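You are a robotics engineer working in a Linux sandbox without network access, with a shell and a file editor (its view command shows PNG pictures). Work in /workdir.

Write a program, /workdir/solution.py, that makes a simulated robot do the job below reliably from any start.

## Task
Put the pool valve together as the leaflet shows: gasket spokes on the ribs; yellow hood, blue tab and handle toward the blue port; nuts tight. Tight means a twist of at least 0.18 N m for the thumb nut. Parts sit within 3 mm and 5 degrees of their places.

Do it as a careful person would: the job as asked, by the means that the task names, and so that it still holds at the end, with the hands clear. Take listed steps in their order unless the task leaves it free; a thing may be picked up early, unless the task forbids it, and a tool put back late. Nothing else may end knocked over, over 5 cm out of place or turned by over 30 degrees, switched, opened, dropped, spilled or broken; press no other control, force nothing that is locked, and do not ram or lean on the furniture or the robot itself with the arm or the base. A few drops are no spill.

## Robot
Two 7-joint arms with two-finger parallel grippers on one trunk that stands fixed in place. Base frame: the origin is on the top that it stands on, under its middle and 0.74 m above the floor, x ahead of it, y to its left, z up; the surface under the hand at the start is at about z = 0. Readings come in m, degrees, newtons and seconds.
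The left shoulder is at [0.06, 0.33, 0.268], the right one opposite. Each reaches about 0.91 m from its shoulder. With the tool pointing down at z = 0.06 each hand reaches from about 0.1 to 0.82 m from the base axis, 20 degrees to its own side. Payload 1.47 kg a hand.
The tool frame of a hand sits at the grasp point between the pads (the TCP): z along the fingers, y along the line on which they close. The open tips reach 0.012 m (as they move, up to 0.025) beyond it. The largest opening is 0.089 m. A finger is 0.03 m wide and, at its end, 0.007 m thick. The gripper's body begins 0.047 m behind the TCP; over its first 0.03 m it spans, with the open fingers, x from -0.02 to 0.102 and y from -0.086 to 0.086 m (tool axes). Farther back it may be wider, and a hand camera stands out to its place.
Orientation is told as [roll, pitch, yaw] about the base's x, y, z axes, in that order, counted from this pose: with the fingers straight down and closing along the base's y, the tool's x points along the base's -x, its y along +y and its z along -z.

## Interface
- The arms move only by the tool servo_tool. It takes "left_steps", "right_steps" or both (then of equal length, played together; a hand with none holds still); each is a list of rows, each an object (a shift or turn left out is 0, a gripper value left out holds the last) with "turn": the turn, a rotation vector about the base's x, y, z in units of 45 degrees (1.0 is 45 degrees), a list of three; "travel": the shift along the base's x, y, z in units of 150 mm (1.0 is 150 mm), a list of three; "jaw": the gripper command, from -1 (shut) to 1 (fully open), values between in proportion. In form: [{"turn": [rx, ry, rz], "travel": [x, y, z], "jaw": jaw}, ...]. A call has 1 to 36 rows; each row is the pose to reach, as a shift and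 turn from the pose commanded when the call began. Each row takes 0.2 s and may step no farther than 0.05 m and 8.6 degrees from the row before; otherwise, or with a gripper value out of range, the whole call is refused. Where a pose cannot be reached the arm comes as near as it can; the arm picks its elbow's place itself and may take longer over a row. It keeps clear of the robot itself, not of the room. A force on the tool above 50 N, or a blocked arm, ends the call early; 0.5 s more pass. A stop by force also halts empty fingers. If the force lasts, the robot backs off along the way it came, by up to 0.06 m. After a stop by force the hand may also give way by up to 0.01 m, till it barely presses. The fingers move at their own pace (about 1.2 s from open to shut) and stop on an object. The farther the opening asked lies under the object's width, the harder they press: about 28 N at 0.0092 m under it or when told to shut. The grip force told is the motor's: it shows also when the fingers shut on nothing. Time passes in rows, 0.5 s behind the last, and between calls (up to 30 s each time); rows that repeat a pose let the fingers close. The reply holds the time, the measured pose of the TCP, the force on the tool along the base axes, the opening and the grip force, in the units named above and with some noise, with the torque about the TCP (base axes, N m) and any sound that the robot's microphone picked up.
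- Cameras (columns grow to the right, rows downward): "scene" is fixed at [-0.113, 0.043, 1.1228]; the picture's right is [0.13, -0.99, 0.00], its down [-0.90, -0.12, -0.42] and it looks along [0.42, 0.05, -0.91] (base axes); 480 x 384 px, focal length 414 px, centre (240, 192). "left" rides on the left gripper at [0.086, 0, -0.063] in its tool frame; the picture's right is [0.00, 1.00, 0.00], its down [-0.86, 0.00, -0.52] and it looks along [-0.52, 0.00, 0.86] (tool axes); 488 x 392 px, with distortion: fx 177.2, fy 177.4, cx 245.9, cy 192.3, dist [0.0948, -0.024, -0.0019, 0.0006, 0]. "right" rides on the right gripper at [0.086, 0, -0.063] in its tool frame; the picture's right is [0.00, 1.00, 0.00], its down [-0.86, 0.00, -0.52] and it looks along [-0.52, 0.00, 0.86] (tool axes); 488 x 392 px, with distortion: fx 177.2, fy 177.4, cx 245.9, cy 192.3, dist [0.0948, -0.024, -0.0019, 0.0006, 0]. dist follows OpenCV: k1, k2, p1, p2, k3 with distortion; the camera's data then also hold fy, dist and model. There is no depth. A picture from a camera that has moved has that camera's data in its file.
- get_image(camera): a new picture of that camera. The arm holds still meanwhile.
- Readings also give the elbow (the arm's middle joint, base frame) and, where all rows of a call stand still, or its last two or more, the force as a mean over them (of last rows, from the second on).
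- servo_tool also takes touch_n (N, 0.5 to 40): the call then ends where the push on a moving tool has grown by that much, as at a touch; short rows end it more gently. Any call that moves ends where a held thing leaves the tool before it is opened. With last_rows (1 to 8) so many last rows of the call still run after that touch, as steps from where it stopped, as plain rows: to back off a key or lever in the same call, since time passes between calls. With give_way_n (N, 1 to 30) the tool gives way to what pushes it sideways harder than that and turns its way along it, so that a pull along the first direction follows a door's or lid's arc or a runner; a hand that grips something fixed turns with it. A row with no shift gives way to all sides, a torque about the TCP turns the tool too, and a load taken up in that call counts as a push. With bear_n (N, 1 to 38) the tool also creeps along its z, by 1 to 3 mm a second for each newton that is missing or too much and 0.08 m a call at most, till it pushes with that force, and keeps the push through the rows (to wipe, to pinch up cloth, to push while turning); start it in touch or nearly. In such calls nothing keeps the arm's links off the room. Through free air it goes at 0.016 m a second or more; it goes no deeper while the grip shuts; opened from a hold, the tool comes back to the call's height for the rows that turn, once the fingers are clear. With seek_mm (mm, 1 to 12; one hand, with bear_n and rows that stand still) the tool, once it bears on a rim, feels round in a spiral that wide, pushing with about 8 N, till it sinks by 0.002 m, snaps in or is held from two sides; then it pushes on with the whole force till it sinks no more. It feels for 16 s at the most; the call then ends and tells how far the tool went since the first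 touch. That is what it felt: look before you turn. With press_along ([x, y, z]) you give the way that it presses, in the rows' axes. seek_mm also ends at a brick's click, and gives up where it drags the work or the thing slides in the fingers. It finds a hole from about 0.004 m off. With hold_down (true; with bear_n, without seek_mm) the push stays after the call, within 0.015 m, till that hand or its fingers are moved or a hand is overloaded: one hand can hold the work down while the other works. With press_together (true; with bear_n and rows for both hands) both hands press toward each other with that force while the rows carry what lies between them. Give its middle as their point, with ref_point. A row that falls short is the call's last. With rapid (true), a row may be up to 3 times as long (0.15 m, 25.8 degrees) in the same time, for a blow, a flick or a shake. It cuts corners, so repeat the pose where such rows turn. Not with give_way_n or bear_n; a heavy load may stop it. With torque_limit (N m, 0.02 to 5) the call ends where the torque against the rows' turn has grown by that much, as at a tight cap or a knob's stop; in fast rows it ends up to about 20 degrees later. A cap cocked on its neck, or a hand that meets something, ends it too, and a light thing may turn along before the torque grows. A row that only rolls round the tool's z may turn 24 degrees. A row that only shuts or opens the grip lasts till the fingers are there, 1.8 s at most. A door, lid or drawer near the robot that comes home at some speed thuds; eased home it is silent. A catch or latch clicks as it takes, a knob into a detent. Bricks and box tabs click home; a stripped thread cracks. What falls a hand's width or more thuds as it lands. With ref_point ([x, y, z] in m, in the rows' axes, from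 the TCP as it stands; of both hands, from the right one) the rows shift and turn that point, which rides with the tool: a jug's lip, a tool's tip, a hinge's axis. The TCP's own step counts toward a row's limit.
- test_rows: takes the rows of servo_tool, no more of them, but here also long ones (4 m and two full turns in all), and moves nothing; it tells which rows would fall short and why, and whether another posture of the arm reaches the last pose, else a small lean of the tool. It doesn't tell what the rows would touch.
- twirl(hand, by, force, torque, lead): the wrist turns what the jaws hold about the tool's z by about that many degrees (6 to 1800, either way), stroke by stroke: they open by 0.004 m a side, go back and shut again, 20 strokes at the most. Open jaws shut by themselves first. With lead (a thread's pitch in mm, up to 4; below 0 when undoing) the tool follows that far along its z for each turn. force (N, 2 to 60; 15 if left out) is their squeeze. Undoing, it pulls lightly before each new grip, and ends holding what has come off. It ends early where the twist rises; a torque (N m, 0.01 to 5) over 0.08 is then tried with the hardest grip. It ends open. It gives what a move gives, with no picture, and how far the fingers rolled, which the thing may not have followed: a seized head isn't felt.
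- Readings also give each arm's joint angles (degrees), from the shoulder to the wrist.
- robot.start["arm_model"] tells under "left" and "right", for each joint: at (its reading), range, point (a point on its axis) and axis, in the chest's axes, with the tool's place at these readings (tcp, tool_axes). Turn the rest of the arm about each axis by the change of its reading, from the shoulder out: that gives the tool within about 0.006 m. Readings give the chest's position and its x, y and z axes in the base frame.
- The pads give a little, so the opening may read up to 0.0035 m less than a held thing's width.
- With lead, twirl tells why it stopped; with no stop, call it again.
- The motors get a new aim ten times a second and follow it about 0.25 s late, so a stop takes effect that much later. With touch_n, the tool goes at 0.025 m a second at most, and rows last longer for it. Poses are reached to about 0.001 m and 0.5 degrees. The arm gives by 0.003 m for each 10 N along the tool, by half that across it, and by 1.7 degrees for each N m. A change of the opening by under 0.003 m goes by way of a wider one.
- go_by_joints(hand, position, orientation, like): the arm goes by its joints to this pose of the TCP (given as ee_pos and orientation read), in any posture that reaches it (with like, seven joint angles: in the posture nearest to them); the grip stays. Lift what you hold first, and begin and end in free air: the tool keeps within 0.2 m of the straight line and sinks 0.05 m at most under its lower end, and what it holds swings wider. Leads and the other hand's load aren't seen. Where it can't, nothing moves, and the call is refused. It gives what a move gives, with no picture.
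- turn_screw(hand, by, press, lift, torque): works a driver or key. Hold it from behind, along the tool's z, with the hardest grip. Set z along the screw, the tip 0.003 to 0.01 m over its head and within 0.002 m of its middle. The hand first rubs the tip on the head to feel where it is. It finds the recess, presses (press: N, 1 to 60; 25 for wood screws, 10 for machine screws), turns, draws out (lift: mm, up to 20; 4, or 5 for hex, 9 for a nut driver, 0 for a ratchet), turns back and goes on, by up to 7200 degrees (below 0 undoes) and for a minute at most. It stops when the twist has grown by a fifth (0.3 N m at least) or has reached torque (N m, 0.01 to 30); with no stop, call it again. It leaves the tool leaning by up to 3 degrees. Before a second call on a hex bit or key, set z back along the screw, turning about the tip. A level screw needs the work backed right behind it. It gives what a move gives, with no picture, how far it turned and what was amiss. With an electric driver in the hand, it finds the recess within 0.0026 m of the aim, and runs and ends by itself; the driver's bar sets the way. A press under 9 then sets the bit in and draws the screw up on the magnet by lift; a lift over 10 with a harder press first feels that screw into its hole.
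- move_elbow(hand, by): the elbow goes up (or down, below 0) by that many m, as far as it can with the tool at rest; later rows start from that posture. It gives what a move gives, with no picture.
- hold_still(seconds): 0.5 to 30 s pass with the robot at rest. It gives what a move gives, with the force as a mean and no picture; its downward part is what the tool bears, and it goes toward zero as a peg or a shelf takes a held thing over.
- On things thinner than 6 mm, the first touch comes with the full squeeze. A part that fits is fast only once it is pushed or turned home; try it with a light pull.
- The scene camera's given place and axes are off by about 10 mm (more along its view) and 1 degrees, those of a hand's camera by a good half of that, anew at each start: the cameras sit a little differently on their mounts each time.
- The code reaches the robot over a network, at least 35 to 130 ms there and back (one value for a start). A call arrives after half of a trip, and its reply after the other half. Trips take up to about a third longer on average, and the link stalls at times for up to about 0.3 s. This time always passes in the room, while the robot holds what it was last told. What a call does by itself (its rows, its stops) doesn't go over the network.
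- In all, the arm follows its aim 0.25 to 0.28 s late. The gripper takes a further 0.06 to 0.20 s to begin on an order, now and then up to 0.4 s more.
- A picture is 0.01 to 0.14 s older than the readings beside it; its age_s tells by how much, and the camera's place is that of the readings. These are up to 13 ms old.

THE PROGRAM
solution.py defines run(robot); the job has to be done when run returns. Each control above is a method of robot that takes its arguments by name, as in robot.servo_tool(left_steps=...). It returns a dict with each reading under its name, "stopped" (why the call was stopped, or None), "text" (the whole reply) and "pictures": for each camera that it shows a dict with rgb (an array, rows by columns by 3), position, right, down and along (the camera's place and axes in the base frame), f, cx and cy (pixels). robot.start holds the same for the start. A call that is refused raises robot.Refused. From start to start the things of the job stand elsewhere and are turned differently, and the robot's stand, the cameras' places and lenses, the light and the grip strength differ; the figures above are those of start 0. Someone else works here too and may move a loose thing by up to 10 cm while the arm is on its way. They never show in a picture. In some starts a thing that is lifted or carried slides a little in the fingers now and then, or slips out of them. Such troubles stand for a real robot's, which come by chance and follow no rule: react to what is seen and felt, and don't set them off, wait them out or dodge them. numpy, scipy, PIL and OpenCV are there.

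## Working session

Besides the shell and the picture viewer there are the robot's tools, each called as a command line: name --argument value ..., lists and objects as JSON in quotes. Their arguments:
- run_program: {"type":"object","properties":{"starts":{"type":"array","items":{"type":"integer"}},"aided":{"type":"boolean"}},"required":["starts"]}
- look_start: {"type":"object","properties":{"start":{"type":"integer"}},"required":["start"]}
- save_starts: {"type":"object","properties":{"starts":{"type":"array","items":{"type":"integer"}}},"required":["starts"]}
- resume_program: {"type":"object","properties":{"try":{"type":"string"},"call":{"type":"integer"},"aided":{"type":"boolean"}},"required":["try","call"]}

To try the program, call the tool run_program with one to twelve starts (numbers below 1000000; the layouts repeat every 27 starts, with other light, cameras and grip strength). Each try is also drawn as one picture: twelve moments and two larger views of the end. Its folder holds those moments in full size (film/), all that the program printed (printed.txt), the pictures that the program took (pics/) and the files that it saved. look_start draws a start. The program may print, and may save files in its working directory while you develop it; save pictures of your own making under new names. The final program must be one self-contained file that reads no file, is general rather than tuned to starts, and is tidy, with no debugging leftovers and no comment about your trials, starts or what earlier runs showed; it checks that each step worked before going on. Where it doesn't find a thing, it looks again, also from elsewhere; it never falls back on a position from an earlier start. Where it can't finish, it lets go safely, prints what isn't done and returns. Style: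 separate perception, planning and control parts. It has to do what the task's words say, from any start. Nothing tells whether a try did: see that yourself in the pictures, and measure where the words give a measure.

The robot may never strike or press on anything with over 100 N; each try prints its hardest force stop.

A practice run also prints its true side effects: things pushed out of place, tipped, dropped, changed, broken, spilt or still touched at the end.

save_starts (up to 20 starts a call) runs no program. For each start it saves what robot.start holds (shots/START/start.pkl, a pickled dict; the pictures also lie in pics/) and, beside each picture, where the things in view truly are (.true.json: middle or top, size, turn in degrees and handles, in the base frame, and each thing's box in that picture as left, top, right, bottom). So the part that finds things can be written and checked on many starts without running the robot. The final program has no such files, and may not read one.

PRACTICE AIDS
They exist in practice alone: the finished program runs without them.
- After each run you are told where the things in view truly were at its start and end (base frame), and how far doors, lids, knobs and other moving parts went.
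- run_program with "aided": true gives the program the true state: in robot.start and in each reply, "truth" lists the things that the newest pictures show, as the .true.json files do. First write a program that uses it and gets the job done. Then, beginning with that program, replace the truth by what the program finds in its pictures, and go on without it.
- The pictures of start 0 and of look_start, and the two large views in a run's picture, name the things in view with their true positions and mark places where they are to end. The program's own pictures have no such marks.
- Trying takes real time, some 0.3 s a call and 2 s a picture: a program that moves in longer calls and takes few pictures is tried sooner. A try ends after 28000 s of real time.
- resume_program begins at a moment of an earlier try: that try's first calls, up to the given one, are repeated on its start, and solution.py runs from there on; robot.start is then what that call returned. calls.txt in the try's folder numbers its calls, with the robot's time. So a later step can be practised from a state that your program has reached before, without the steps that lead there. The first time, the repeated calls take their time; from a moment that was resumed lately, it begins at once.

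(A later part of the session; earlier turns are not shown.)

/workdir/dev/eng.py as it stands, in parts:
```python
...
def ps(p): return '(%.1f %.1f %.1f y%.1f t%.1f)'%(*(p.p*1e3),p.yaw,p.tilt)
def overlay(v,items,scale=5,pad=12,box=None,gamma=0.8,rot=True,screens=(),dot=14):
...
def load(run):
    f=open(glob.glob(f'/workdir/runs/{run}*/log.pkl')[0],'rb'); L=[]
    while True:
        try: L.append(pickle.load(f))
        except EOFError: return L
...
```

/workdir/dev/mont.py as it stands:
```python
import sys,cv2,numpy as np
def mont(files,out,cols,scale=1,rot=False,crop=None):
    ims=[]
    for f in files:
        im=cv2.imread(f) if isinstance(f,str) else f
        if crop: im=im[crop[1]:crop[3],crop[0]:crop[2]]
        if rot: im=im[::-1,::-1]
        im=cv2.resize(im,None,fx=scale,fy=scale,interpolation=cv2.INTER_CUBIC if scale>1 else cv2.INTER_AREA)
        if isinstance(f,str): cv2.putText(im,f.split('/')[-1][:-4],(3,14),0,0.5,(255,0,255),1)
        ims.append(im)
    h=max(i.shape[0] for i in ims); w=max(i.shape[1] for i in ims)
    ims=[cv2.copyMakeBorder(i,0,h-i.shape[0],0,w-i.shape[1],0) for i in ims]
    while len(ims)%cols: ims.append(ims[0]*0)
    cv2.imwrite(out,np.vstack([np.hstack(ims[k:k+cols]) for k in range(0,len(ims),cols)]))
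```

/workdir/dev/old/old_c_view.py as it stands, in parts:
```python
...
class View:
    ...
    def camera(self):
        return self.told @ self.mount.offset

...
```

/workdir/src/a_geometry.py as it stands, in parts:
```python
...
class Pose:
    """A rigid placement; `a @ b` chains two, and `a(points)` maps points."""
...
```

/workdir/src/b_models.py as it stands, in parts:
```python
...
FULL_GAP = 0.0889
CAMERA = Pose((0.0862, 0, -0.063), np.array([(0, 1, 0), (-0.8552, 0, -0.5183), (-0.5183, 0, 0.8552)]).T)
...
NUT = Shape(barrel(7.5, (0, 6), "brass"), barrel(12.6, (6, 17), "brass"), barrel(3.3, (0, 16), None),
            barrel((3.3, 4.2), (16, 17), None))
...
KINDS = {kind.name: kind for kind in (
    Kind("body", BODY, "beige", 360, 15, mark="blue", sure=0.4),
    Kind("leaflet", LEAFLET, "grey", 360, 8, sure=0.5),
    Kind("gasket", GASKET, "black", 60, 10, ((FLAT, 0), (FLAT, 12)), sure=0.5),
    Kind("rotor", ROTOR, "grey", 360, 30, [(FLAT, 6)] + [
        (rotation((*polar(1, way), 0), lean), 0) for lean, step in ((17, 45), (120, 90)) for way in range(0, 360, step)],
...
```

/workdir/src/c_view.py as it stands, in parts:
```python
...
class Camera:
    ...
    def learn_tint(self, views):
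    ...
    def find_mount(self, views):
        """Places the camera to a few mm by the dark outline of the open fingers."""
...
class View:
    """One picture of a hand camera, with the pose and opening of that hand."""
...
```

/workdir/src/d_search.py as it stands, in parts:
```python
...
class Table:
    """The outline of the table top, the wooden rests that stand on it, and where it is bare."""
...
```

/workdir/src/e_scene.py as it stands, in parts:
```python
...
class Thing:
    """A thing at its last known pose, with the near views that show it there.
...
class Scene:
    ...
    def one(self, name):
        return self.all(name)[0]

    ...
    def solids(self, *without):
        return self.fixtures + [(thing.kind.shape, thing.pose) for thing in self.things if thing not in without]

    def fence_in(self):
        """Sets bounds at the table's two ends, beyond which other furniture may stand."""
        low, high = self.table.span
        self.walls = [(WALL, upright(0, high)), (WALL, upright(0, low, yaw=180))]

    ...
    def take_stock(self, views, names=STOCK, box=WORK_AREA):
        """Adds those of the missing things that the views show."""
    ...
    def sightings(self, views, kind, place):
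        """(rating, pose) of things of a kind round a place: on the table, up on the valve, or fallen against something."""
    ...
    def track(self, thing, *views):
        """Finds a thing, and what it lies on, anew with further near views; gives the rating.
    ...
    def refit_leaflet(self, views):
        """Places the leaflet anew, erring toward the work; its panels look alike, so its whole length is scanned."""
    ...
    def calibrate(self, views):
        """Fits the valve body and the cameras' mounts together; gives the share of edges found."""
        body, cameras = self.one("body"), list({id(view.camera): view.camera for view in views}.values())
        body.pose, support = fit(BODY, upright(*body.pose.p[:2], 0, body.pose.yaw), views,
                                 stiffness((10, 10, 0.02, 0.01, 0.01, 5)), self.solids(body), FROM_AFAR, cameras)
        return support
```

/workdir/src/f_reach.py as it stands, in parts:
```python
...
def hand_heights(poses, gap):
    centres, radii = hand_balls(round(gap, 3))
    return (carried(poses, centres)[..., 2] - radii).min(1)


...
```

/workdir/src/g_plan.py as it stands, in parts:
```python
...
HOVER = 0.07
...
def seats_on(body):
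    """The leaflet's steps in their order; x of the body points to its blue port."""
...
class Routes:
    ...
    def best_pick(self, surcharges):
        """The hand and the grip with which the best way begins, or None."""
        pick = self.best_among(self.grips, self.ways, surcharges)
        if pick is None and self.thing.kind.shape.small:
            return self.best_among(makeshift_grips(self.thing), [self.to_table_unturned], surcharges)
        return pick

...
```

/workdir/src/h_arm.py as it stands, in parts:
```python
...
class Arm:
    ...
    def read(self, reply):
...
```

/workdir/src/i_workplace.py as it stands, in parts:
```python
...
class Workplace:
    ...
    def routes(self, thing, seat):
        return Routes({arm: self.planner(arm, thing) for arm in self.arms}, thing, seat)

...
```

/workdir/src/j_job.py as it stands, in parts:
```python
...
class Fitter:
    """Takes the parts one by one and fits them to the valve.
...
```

View /workdir/runs/036_start177/film.png

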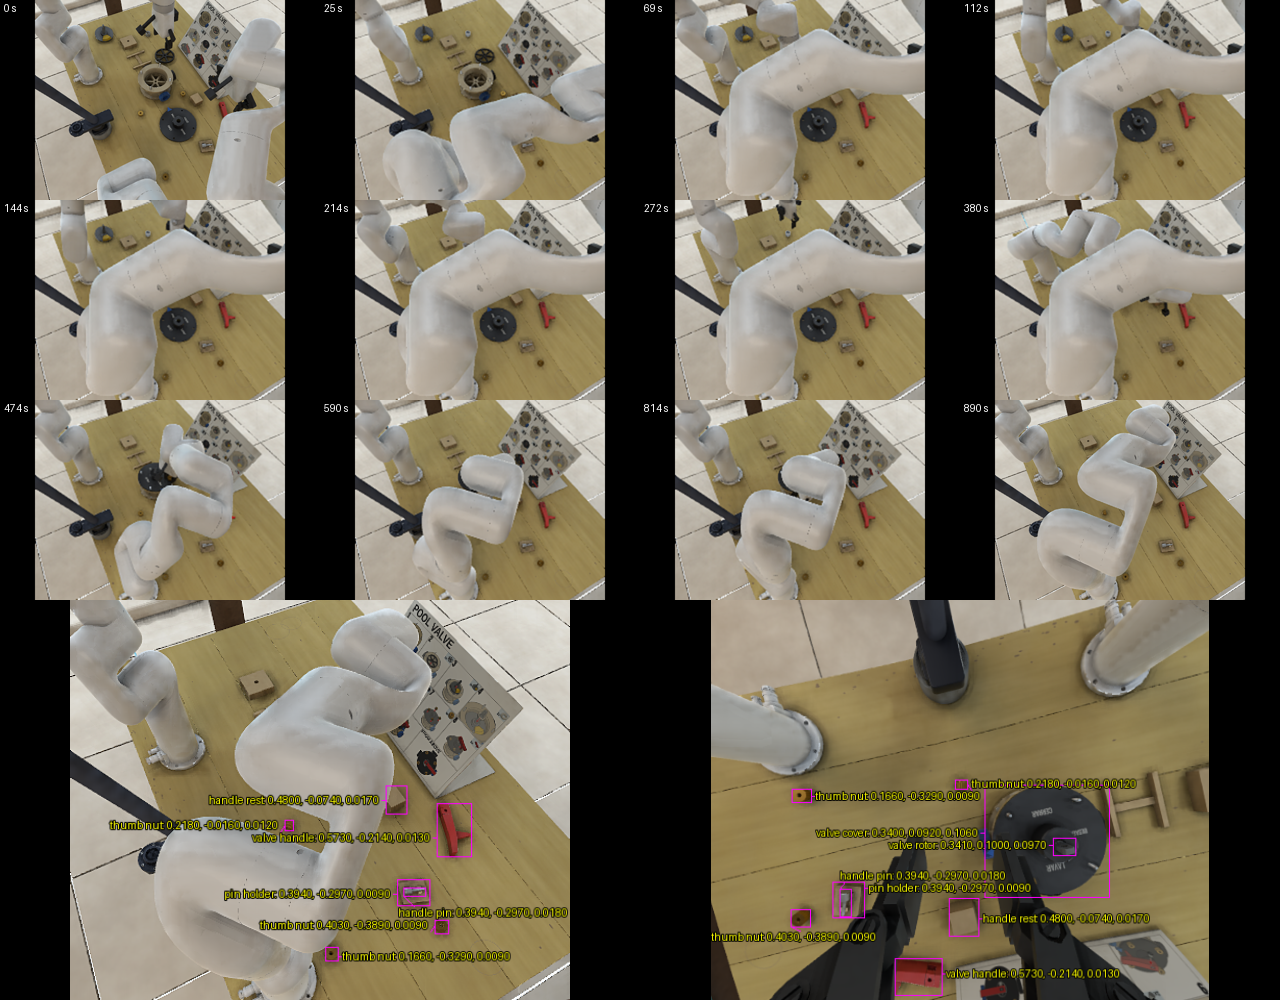

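```bash
cd /workdir && cat dev/eng.py | head -80; cat runs/036_start177/pics/453_right.json; ls runs/036_start177/pics | grep png | tr '\n' ' '; sed -n '1,5p' runs/036_start177/calls.txt
```

```text
import glob,json,sys,time,pickle
sys.path.append('/workdir/dev')
for _f in sorted(glob.glob('/workdir/src/[a-z]_*.py')): exec(compile(open(_f).read(),_f,'exec'))
from mont import mont
np.set_printoptions(suppress=True,linewidth=200,precision=2)
def tp(r,s): return Pose(r[s+'_ee_pos'],Rotation.from_euler('xyz',r[s+'_orientation'],degrees=True).as_matrix()@np.diag([-1,1,-1]))
def ps(p): return '(%.1f %.1f %.1f y%.1f t%.1f)'%(*(p.p*1e3),p.yaw,p.tilt)
def overlay(v,items,scale=5,pad=12,box=None,gamma=0.8,rot=True,screens=(),dot=14):
    T=[Trace(s,p,v,screens,2) for s,p in items]; px=np.vstack([t.pixels for t in T]+[np.zeros((0,2))])
    if box is None:
        if not len(px): return np.zeros((50,50,3),np.uint8)
        box=[*np.maximum(px.min(0)-pad,0).astype(int),*np.minimum(px.max(0)+pad,v.size).astype(int)]
    im=(255*(v.image[box[1]:box[3],box[0]:box[2],::-1]/255)**gamma).astype(np.uint8)
    if scale>50: scale=scale/max(im.shape)
    im=cv2.resize(im,None,fx=scale,fy=scale,interpolation=cv2.INTER_CUBIC)
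    for p in px:
        q=((p-box[:2]+0.5)*scale-0.5); cv2.circle(im,tuple((q*16).astype(int)),dot,(0,255,0),-1,cv2.LINE_AA,4)
    return im[::-1,::-1].copy() if rot else im
FULL=[0,0,488,392]
NAMES={'spoked gasket':'gasket','valve rotor':'rotor','thrust washer':'washer','valve spring':'spring','valve cover':'cover','thumb nut':'nut','valve handle':'handle','handle pin':'pin','leaflet':'leaflet'}
def truth(n):
    T={}
    for f in glob.glob(f'/workdir/shots/{n}/pics/*.true.json'):
        for t in json.load(open(f))['things']: T[t['name'],tuple(t['centre'])]=t
    return list(T.values())
def note(*a):
    def f(a):
        if isinstance(a,Pose): return ps(a)
        if isinstance(a,(float,np.floating)): return '%.4g'%a
        if isinstance(a,np.ndarray): return np.array2string(a,precision=4 if np.abs(a).max(initial=0)<1 else 2,suppress_small=True,max_line_width=300)
        return str(a)
    if LOUD[0]: print(*[f(x) for x in a],flush=True)
LOUD=[True]
def load(run):
    f=open(glob.glob(f'/workdir/runs/{run}*/log.pkl')[0],'rb'); L=[]
    while True:
        try: L.append(pickle.load(f))
        except EOFError: return L
def all_truth(n):
    T={}
    for m in (n%27,n%27+27):
        for t in truth(m): T.setdefault((t['name'],tuple(np.round(t['centre'],2))),t)
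    return list(T.values())
def compare(scene,n):
    T=all_truth(n); out=[]
    for th in scene.things:
        c=[t for t in T if NAMES.get(t['name'])==th.kind.name]
        if c:
            t=min(c,key=lambda t:np.linalg.norm(t['centre']-th.middle)); out.append('%s %.0f/%.0f'%(th.kind.name[:4],1e3*np.linalg.norm(t['centre']-th.middle),th.pose.tilt-t['tilt']))
    return ' '.join(out)+' MISSING '+str(scene.missing())
def state(run,call):
    """A Fitter with the saved state, its arms as after that call, and the log."""
    L=load(run); S=pickle.load(open(glob.glob(f'/workdir/runs/{run}*/state_{call}.pkl')[0],'rb'))
    class R: start=dict(L[0][2],arm_model=S['model'])
    F=Fitter(R); sc=F.scene
    for n,p,Rm,placed in S['things']:
        t=Thing(KINDS[n],Pose(p,Rm)); t.placed=placed; sc.things.append(t)
    sc.table=Table.__new__(Table); vars(sc.table).update(S['table']); sc.fence_in()
    for a,(p,Rm,tint) in zip(F.place.arms,S['cams']): a.camera.mount,a.camera.table_tint=Pose(p,Rm),tint
    return F,L
def view_at(F,L,n,first=0):
    nm,kw,r=L[n-first]; a=F.place.arms[kw['camera']=='right']; a.read(L[n-first-1][2])
    v=View(r['pictures'][a.side],a.camera,a.tool,a.gap); v.truth=r.get('truth'); return v
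{"position": [0.3047, 0.0515, 0.1701], "right": [0.8863, -0.027, -0.4623], "down": [0.1769, -0.9029, 0.3918], "along": [-0.428, -0.429, -0.7954], "f": 177.2, "cx": 245.9, "cy": 192.3, "fy": 177.4, "dist": [0.0948, -0.024, -0.0019, 0.0006, 0], "model": "radial", "age_s": 0.028}000_left.png 000_right.png 000_scene.png 004_left.png 007_left.png 011_left.png 018_right.png 022_right.png 027_right.png 031_right.png 034_right.png 038_right.png 045_left.png 048_left.png 052_left.png 056_left.png 061_left.png 065_left.png 079_left.png 082_left.png 086_left.png 089_left.png 103_left.png 112_left.png 117_left.png 122_left.png 133_left.png 142_left.png 145_left.png 149_left.png 152_left.png 155_left.png 164_left.png 172_left.png 175_left.png 179_left.png 188_left.png 194_left.png 203_left.png 206_left.png 211_left.png 215_left.png 226_left.png 234_left.png 239_left.png 242_left.png 245_left.png 249_left.png 253_right.png 257_right.png 260_right.png 263_right.png 272_right.png 306_right.png 309_right.png 312_right.png 315_right.png 329_right.png 332_right.png 335_right.png 339_right.png 349_right.png 354_right.png 363_right.png 366_right.png 376_right.png 379_right.png 390_right.png 393_right.png 402_right.png 405_right.png 416_right.png 419_right.png 429_right.png 432_right.png 443_right.png 453_right.png 456_right.png 466_right.png 469_right.png 479_right.png 482_right.png 492_right.png 496_right.png 506_right.png 509_right.png 1 4.6 s servo_tool
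2 5.7 s hold_still
3 5.8 s get_image
4 8.2 s servo_tool
5 9.3 s hold_still
```

```bash
cd /workdir && cat > dev/t100.py <<'EOF'
import sys,json,glob,cv2,numpy as np
sys.path.append('/workdir/dev')
from mont import mont
run=sys.argv[1]; P=np.array(eval(sys.argv[2])); first=int(sys.argv[3]); last=int(sys.argv[4]) if len(sys.argv)>4 else 9999
ims=[]
for f in sorted(glob.glob(f'/workdir/runs/{run}/pics/*.png')):
    n=int(f.split('/')[-1][:3])
    if n<first or n>last or 'scene' in f: continue
    j=json.load(open(f[:-4]+'.json')); im=cv2.imread(f)
    d=P-j['position']; l=np.array([d@j['right'],d@j['down'],d@j['along']])
    if l[2]<0.01: continue
    px=cv2.projectPoints(l[None],np.zeros(3),np.zeros(3),np.array([[j['f'],0,j['cx']],[0,j['fy'],j['cy']],[0,0,1]]),np.array(j['dist'],float))[0].ravel()
    h=int(max(20,0.045*177/l[2]))
    c=cv2.getRectSubPix(im,(2*h,2*h),(float(px[0]),float(px[1])))
    c=cv2.resize(c,(250,250),interpolation=cv2.INTER_CUBIC); cv2.putText(c,str(n),(3,15),0,0.5,(255,255,255),1)
    ims.append(c)
ims=ims[:30]
while len(ims)%6: ims.append(np.zeros_like(ims[0]))
cv2.imwrite('/workdir/o.png',np.vstack([np.hstack(ims[i:i+6]) for i in range(0,len(ims),6)]))
EOF
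python3 dev/t100.py 036_start177 "[0.218,-0.016,0.012]" 312
```

```text
(no output)
```

View /workdir/o.png

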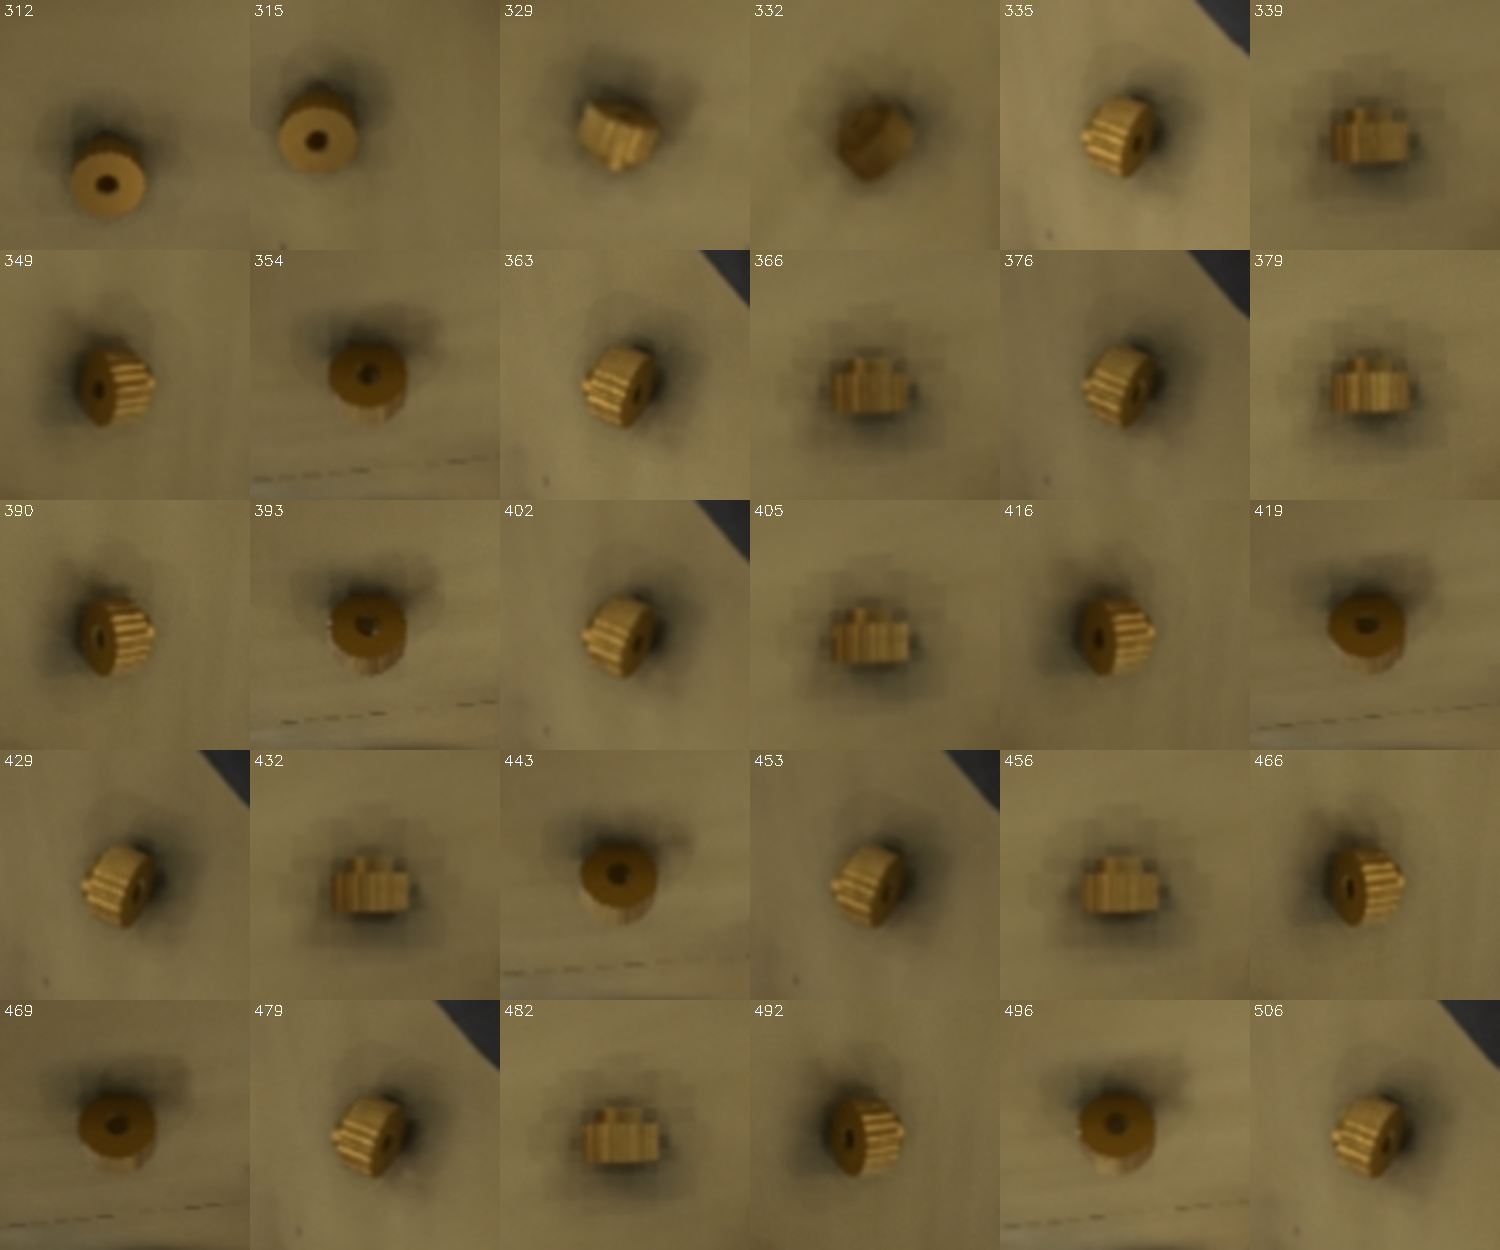

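```bash
cd /workdir && sed -n '290,372p' runs/036_start177/calls.txt | cut -c1-220 | tr '\n' ';'; echo; cat dev/devtail.py; cat dev/x_drop.py
```

```text
290 549.9 s servo_tool;291 551.0 s hold_still;292 551.1 s get_image;293 555.5 s servo_tool;294 556.5 s hold_still;295 556.7 s get_image;296 560.1 s servo_tool;297 561.2 s hold_still;298 561.3 s get_image;299 564.8 s servo_tool;300 567.1 s servo_tool;301 568.4 s servo_tool;302 570.2 s servo_tool;303 571.4 s servo_tool;304 573.0 s servo_tool;305 579.4 s servo_tool;306 582.6 s servo_tool;307 583.7 s hold_still;308 583.8 s get_image;309 585.4 s servo_tool;310 588.9 s servo_tool;311 590.0 s hold_still;312 590.1 s get_image;313 593.0 s servo_tool;314 595.4 s servo_tool;315 596.4 s servo_tool;316 598.2 s servo_tool;317 599.4 s servo_tool;318 601.0 s servo_tool;319 605.8 s servo_tool;320 606.9 s hold_still;321 607.0 s get_image;322 610.5 s servo_tool;323 611.6 s hold_still;324 611.7 s get_image;325 615.4 s servo_tool;326 617.7 s servo_tool;327 619.0 s servo_tool;328 620.9 s servo_tool;329 621.9 s servo_tool;330 623.5 s servo_tool;331 628.5 s servo_tool;332 629.6 s hold_still;333 629.7 s get_image;334 633.2 s servo_tool;335 634.3 s hold_still;336 634.4 s get_image;337 638.4 s servo_tool;338 640.7 s servo_tool;339 642.1 s servo_tool;340 643.9 s servo_tool;341 644.9 s servo_tool;342 646.5 s servo_tool;343 652.9 s servo_tool;344 656.1 s servo_tool;345 657.5 s hold_still;346 657.6 s get_image;347 661.1 s servo_tool;348 662.2 s hold_still;349 662.3 s get_image;350 665.4 s servo_tool;351 667.8 s servo_tool;352 668.8 s servo_tool;353 670.6 s servo_tool;354 671.8 s servo_tool;355 673.4 s servo_tool;356 678.6 s servo_tool;357 679.7 s hold_still;358 679.8 s get_image;359 684.0 s servo_tool;360 685.1 s hold_still;361 685.2 s get_image;362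 689.6 s servo_tool;363 691.9 s servo_tool;364 693.0 s servo_tool;365 694.9 s servo_tool;366 696.1 s servo_tool;367 697.9 s servo_tool;368 704.5 s servo_tool;369 707.9 s servo_tool;370 709.0 s hold_still;371 709.1 s get_image;372 713.4 s servo_tool;


# ---- development only ----
import pickle, time, traceback
_CLOCK = [0.0]; _STEP = [0.0]
def _ps(a):
    if isinstance(a, Pose): return '(%.1f %.1f %.1f y%.1f t%.1f)' % (*(a.p * 1e3), a.yaw, a.tilt)
    if isinstance(a, (float, np.floating)): return '%.4g' % a
    if isinstance(a, np.ndarray): return np.array2string(a, precision=4 if np.abs(a).max(initial=0) < 1 else 2, suppress_small=True, max_line_width=300)
    return str(a)
_TRUTH = []
def note(*a):
    extra = ''
    poses = [x for x in a if isinstance(x, Pose)]
    if len(a) > 1 and isinstance(a[1], str) and a[1] in KINDS and poses:
        mid = poses[0](KINDS[a[1]].shape.middle)
        c = [t for t in _TRUTH if t['name'].split()[-1] == a[1]]
        if c:
            t = min(c, key=lambda t: np.linalg.norm(t['centre'] - mid))
            extra = '| err %s true y%.0f t%.0f' % (np.round((mid - t['centre']) * 1e3, 1), t['yaw'], t['tilt'])
    print('%6.1f' % _CLOCK[0], *[_ps(x) for x in a], extra, file=_NOTES, flush=True)
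_NOTES = open('notes.txt', 'w')
class _Recorder:
    def __init__(s, robot):
        s._r = robot; s.start = robot.start; s.Refused = robot.Refused; s._f = open('log.pkl', 'wb'); s._n = 0
        _CLOCK[0] = _STEP[0] = robot.start['clock']
        pickle.dump(('start', {}, dict(robot.start)), s._f)
    def __getattr__(s, name):
        def call(**kw):
            s._n += 1
            if _CLOCK[0] - _STEP[0] > globals().get('CAP', 330): raise SystemError('step too long')
            try: r = getattr(s._r, name)(**kw)
            except s.Refused as e:
                pickle.dump((name, kw, 'REFUSED ' + str(e)), s._f); s._f.flush(); note('REFUSED', s._n, name, e); raise
            pickle.dump((name, kw, dict(r)), s._f); s._f.flush()
            _CLOCK[0] = r.get('clock', _CLOCK[0])
            if name == 'get_image':
                note('  picture', s._n, kw['camera'])
                t = r.get('truth') or []
                _TRUTH[:] = t.get('things', []) if isinstance(t, dict) else t
            elif r.get('stopped') or 'sound' in r.get('text', ''): note('   call', s._n, name, r.get('stopped'), [l for l in r['text'].split('\n') if 'sound' in l])
            return r
        return call
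_run = run
def run(robot):
    t = time.time(); c = time.process_time()
    try: _run(_Recorder(robot))
    except Exception: print(traceback.format_exc()[-120:]); traceback.print_exc(file=_NOTES)
    note('END real', time.time() - t, 'cpu', time.process_time() - c); print('END clock %.0f real %.0f' % (_CLOCK[0], time.time() - t))
def _save_state(F, name):
    sc = F.scene
    pickle.dump(dict(things=[(t.kind.name, t.pose.p, t.pose.R, t.placed) for t in sc.things], table=dict(vars(sc.table)),
                     cams=[(a.camera.mount.p, a.camera.mount.R, a.camera.table_tint) for a in F.place.arms],
                     model=F.robot.start['arm_model']), open(name, 'wb'))
def _load_state(F, name):
    S = pickle.load(open(name, 'rb')); sc = F.scene
    for n, p, R, placed in S['things']:
        t = Thing(KINDS[n], Pose(p, R)); t.placed = placed; sc.things.append(t)
    sc.table = Table.__new__(Table); vars(sc.table).update(S['table']); vars(sc.table).setdefault('clutter_distances', sc.table.rest_distances)
    sc.fence_in()
    for a, (p, R, tint) in zip(F.place.arms, S['cams']): a.camera.mount, a.camera.table_tint = Pose(p, R), tint
_advance = Fitter.advance
def _advance_saving(F, seat):
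    if globals().get('RESUME') and not getattr(F, '_resumed', False):
        F._resumed = True
        for s in F.seats:
            near = [t for t in F.scene.all(s.kind.name) if t.placed and np.linalg.norm(t.pose.p - s.pose.p) < 0.01]
            if near: s.part = near[0]
        seat.turns = 0; return
    index = F.seats.index(seat)
    if index >= globals().get('STOP_AT', 99): raise SystemError('stop')
    if seat.turns == 1: _save_state(F, 'state_%d.pkl' % F.robot._n); note('STEP', index, seat.kind.name, 'after call', F.robot._n); F._since = _CLOCK[0]
    _STEP[0] = getattr(F, '_since', 0) or F.robot.start['clock']
    _advance(F, seat)
Fitter.advance = _advance_saving
if globals().get('SKIP_SCREW'):
    _tighten = Fitter.tighten
    def _no_tighten(F, nut, seat):
        seat.skip = F.seats.index(seat) != 5 + int(abs(F.robot.start['left_ee_pos'][0]) * 1e4 + 0.5) % 4
        return min(F.arms, key=lambda a: np.linalg.norm(a.tool.p - seat.pose.p)) if seat.skip else _tighten(F, nut, seat)
    Fitter.tighten = _no_tighten
    _inspect = Workplace.inspect
    Workplace.inspect = lambda W, arm, thing, seat: getattr(seat, 'skip', False) or _inspect(W, arm, thing, seat)
if globals().get('RESUME'):
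    _init = Fitter.__init__
    def _init2(F, robot):
        robot.start = dict(robot.start); robot.start.setdefault('arm_model', pickle.load(open(RESUME, 'rb'))['model'])
        robot._n = int(RESUME.split('_')[-1][:-4])
        _init(F, robot); _load_state(F, RESUME)
    Fitter.__init__ = _init2; Workplace.survey = lambda s: None

# ---- practice: let parts fall near the valve, to exercise the recovery ----
_travel = Workplace.travel
def _travel_dropping(W, arm, goal, alone=True):
    if not hasattr(W, '_rng'):
        W._rng = np.random.default_rng(int(abs(W.robot.start['left_ee_pos'][0]) * 1e4) + int(abs(W.robot.start['right_ee_pos'][1]) * 1e4) + SALT)
        W._todo = list(W._rng.choice(DROPS, min(len(DROPS), COUNT), replace=False)); note('FAULT plan', W._todo)
    thing = arm.held
    if thing and thing.kind.name in W._todo and W.scene.over_valve(goal.p, 0.02) and not W.scene.over_valve(thing.middle):
        W._todo.remove(thing.kind.name)
        W.park(W.other(arm)); other = W.other(arm)
        obstacles = W.obstacles(arm, thing) + [arm_cloud(other.linkage, other.joints, other.tool, other.gap)]
        way = way_between(arm.linkage, arm.tool, goal, arm.gap, arm.grip.tool.inv(thing.kind.shape.corners), obstacles)
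        centre, far = W.scene.one('body').pose.p, W._rng.uniform(*RADII) + 0.5 * thing.kind.shape.radius
        if way:
            fine = spaced(arm.tool, way, 0.03)
            k = next((i for i, t in enumerate(fine) if np.linalg.norm(((t @ arm.grip.tool.inv)(thing.kind.shape.middle) - centre)[:2]) < far), len(fine) - 1)
            arm.move(*fine[:k + 1][::-3][::-1], speed=0.24)
            note('FAULT drop', thing.kind.name, thing.pose, far)
            arm.held, thing.astray = None, True
            arm.set_fingers(arm.gap + 0.012)
            raise Setback('let go on purpose')
    _travel(W, arm, goal, alone)
Workplace.travel = _travel_dropping
```

```bash
cd /workdir && cat >> dev/eng.py <<'EOF'
def pic_views(run):
    """Views of a try without a log, by picture number; and a Fitter."""
    S=pickle.load(open('/workdir/shots/%d/start.pkl'%(int(run.split('start')[1])%27),'rb'))
    class R: start=S
    F=Fitter(R); V={}
    for f in sorted(glob.glob(f'/workdir/runs/{run}/pics/*.png')):
        if 'scene' in f: continue
        n=int(f.split('/')[-1][:3]); j=json.load(open(f[:-4]+'.json')); j['rgb']=cv2.imread(f)[...,::-1]
        a=F.arms['right' in f.split('/')[-1]]
        Rm=Rotation.from_matrix(np.c_[j['right'],j['down'],j['along']]).as_matrix()
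        V[n if n else -1-('right' in f)]=View(j,a.camera,Pose(j['position'],Rm)@CAMERA.inv,FULL_GAP)
    return F,V
def offline_survey(F,V,sweep,close):
    sc=F.scene
    for a in F.arms:
        own=[V[n] for n in sweep if V[n].camera is a.camera]; a.camera.find_mount(own); a.camera.learn_tint(own)
    views=[V[n] for n in sweep]; sc.table=Table(views,sc.solids()); sc.fence_in(); sc.take_stock(views,('leaflet','body')); sc.refit_leaflet(views)
    print('support',sc.calibrate([V[n] for n in close]),ps(sc.one('body').pose)); views+=[V[n] for n in close]
    sc.table=Table(views,sc.solids())
EOF
cat > dev/t101.py <<'EOF'
exec(open('/workdir/dev/eng.py').read())
F,V=pic_views('036_start177')
offline_survey(F,V,[-1,-2,4,7,11,18,22,27],[31,34,38,45,48,52,56])
sc=F.scene; body=sc.one('body').pose
t=Thing(KINDS['cover'],seats_on(body)[4].pose); t.placed=True; sc.things.append(t)
r,p=max(sc.sightings([V[329],V[332]],KINDS['nut'],np.array([0.2,-0.012,0.03])),key=by_score); nut=Thing(KINDS['nut'],p); sc.things.append(nut)
print(r,ps(p),nut.middle*1e3)
ims=[]
for a,b in ((335,339),(349,354),(363,366),(376,379),(390,393)):
    nut.views=[]; print(sc.track(nut,V[a],V[b]),nut.middle*1e3,nut.pose.R[:,2])
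    ims+=[overlay(V[n],[(NUT,nut.pose)],300) for n in (a,b)]
    arm,g=F.place.routes(nut,seats_on(body)[6]).best_pick({a:0 for a in F.arms}); T=nut.pose@g.tool
    print('   grip',T.p*1e3,T.R[:,2],T.R[:,1],g.width,'height',hand_heights([T],g.opening),hand_heights([T],g.width))
    print('   over',V[b].tool.p*1e3,V[b].tool.R[:,2], (V[b].tool.p+HOVER*V[b].tool.R[:,2])*1e3)
    nut.misses.append(T)
cv2.imwrite('/workdir/o.png',mont(ims,5) if mont.__code__.co_argcount>1 else mont(ims))
EOF
cat dev/mont.py; OPENBLAS_NUM_THREADS=1 python3 dev/t101.py
```

```text
import sys,cv2,numpy as np
def mont(files,out,cols,scale=1,rot=False,crop=None):
    ims=[]
    for f in files:
        im=cv2.imread(f) if isinstance(f,str) else f
        if crop: im=im[crop[1]:crop[3],crop[0]:crop[2]]
        if rot: im=im[::-1,::-1]
        im=cv2.resize(im,None,fx=scale,fy=scale,interpolation=cv2.INTER_CUBIC if scale>1 else cv2.INTER_AREA)
        if isinstance(f,str): cv2.putText(im,f.split('/')[-1][:-4],(3,14),0,0.5,(255,0,255),1)
        ims.append(im)
    h=max(i.shape[0] for i in ims); w=max(i.shape[1] for i in ims)
    ims=[cv2.copyMakeBorder(i,0,h-i.shape[0],0,w-i.shape[1],0) for i in ims]
    while len(ims)%cols: ims.append(ims[0]*0)
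    cv2.imwrite(out,np.vstack([np.hstack(ims[k:k+cols]) for k in range(0,len(ims),cols)]))
stock leaflet 0.78 (683.2 87.3 11.1 y-92.2 t4.3)
stock body 0.6 (340.7 100.8 0.7 y-89.6 t0.4)
support 0.29026075494088827 (339.5 99.9 0.0 y-89.1 t0.0)
0.6406306884630144 (209.7 -12.9 12.5 y76.1 t90.2) [217.97 -14.89  12.64]
  track nut 0.7181 (208.1 -14.1 12.1 y77.7 t90.6) 2
0.7180540748482093 [216.44 -15.9   12.69] [ 0.98 -0.21 -0.01]
choose nut (208.1 -14.1 12.8 y77.7 t90.6) to_seat 6.976 right (231.1 -19.1 36.6 y-12.3 t151.4)
   grip [231.08 -19.08  36.63] [-0.47  0.1  -0.88] [-0.21 -0.98  0.  ] 0.0252 height [0.01] [0.01]
   over [263.66 -27.96  98.59] [-0.46  0.12 -0.88] [231.53 -19.75  36.94]
  track nut 0.7286 (210.3 -13.9 12.7 y78.1 t90.2) 2
0.7285825135630029 [218.58 -15.7   12.71] [ 0.98 -0.21 -0.  ]
choose nut (210.3 -13.9 12.7 y78.1 t90.2) to_seat 8.452 right (233.1 -18.8 36.8 y-11.9 t151.8)
   grip [233.07 -18.76  36.76] [-0.46  0.1  -0.88] [-0.21 -0.98  0.  ] 0.0252 height [0.01] [0.01]
   over [266.7  -26.76 100.21] [-0.47  0.11 -0.87] [233.56 -19.12  39.03]
  track nut 0.6656 (208.4 -13.9 12.4 y77.4 t90.6) 2
0.6655789500297247 [216.68 -15.79  12.69] [ 0.98 -0.22 -0.01]
choose nut (208.4 -13.9 12.8 y77.4 t90.6) to_seat 9.942 right (231.3 -19.1 36.6 y-12.6 t151.4)
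   grip [231.31 -19.06  36.63] [-0.47  0.1  -0.88] [-0.22 -0.98  0.  ] 0.0252 height [0.01] [0.01]
   over [263.28 -27.77  99.14] [-0.46  0.11 -0.88] [231.33 -20.28  37.31]
  track nut 0.704 (208.2 -13.9 12.2 y78.2 t90.0) 2
0.7040390701369269 [216.53 -15.66  12.6 ] [ 0.98 -0.21  0.  ]
choose nut (208.2 -13.9 12.6 y78.2 t90.0) to_seat 11.42 right (230.9 -18.7 36.7 y-11.8 t152.0)
   grip [230.93 -18.68  36.71] [-0.46  0.1  -0.88] [-0.21 -0.98  0.  ] 0.0252 height [0.01] [0.01]
   over [264.69 -26.8   98.87] [-0.47  0.11 -0.87] [231.5  -18.85  37.75]
  track nut 0.7192 (209.8 -13.8 12.6 y78.4 t90.7) 2
0.7192379976409634 [218.14 -15.49  12.7 ] [ 0.98 -0.2  -0.01]
choose nut (209.8 -13.8 12.8 y78.4 t90.7) to_seat 13.07 right (232.8 -18.5 36.6 y-11.6 t151.3)
   grip [232.84 -18.5   36.62] [-0.47  0.1  -0.88] [-0.2  -0.98  0.  ] 0.0252 height [0.01] [0.01]
   over [266.38 -28.02  97.08] [-0.48  0.12 -0.87] [232.59 -19.96  36.3 ]Traceback (most recent call last):
  File "/workdir/dev/t101.py", line 16, in <module>
    cv2.imwrite('/workdir/o.png',mont(ims,5) if mont.__code__.co_argcount>1 else mont(ims))
                                 ~~~~^^^^^^^
TypeError: mont() missing 1 required positional argument: 'cols'
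```

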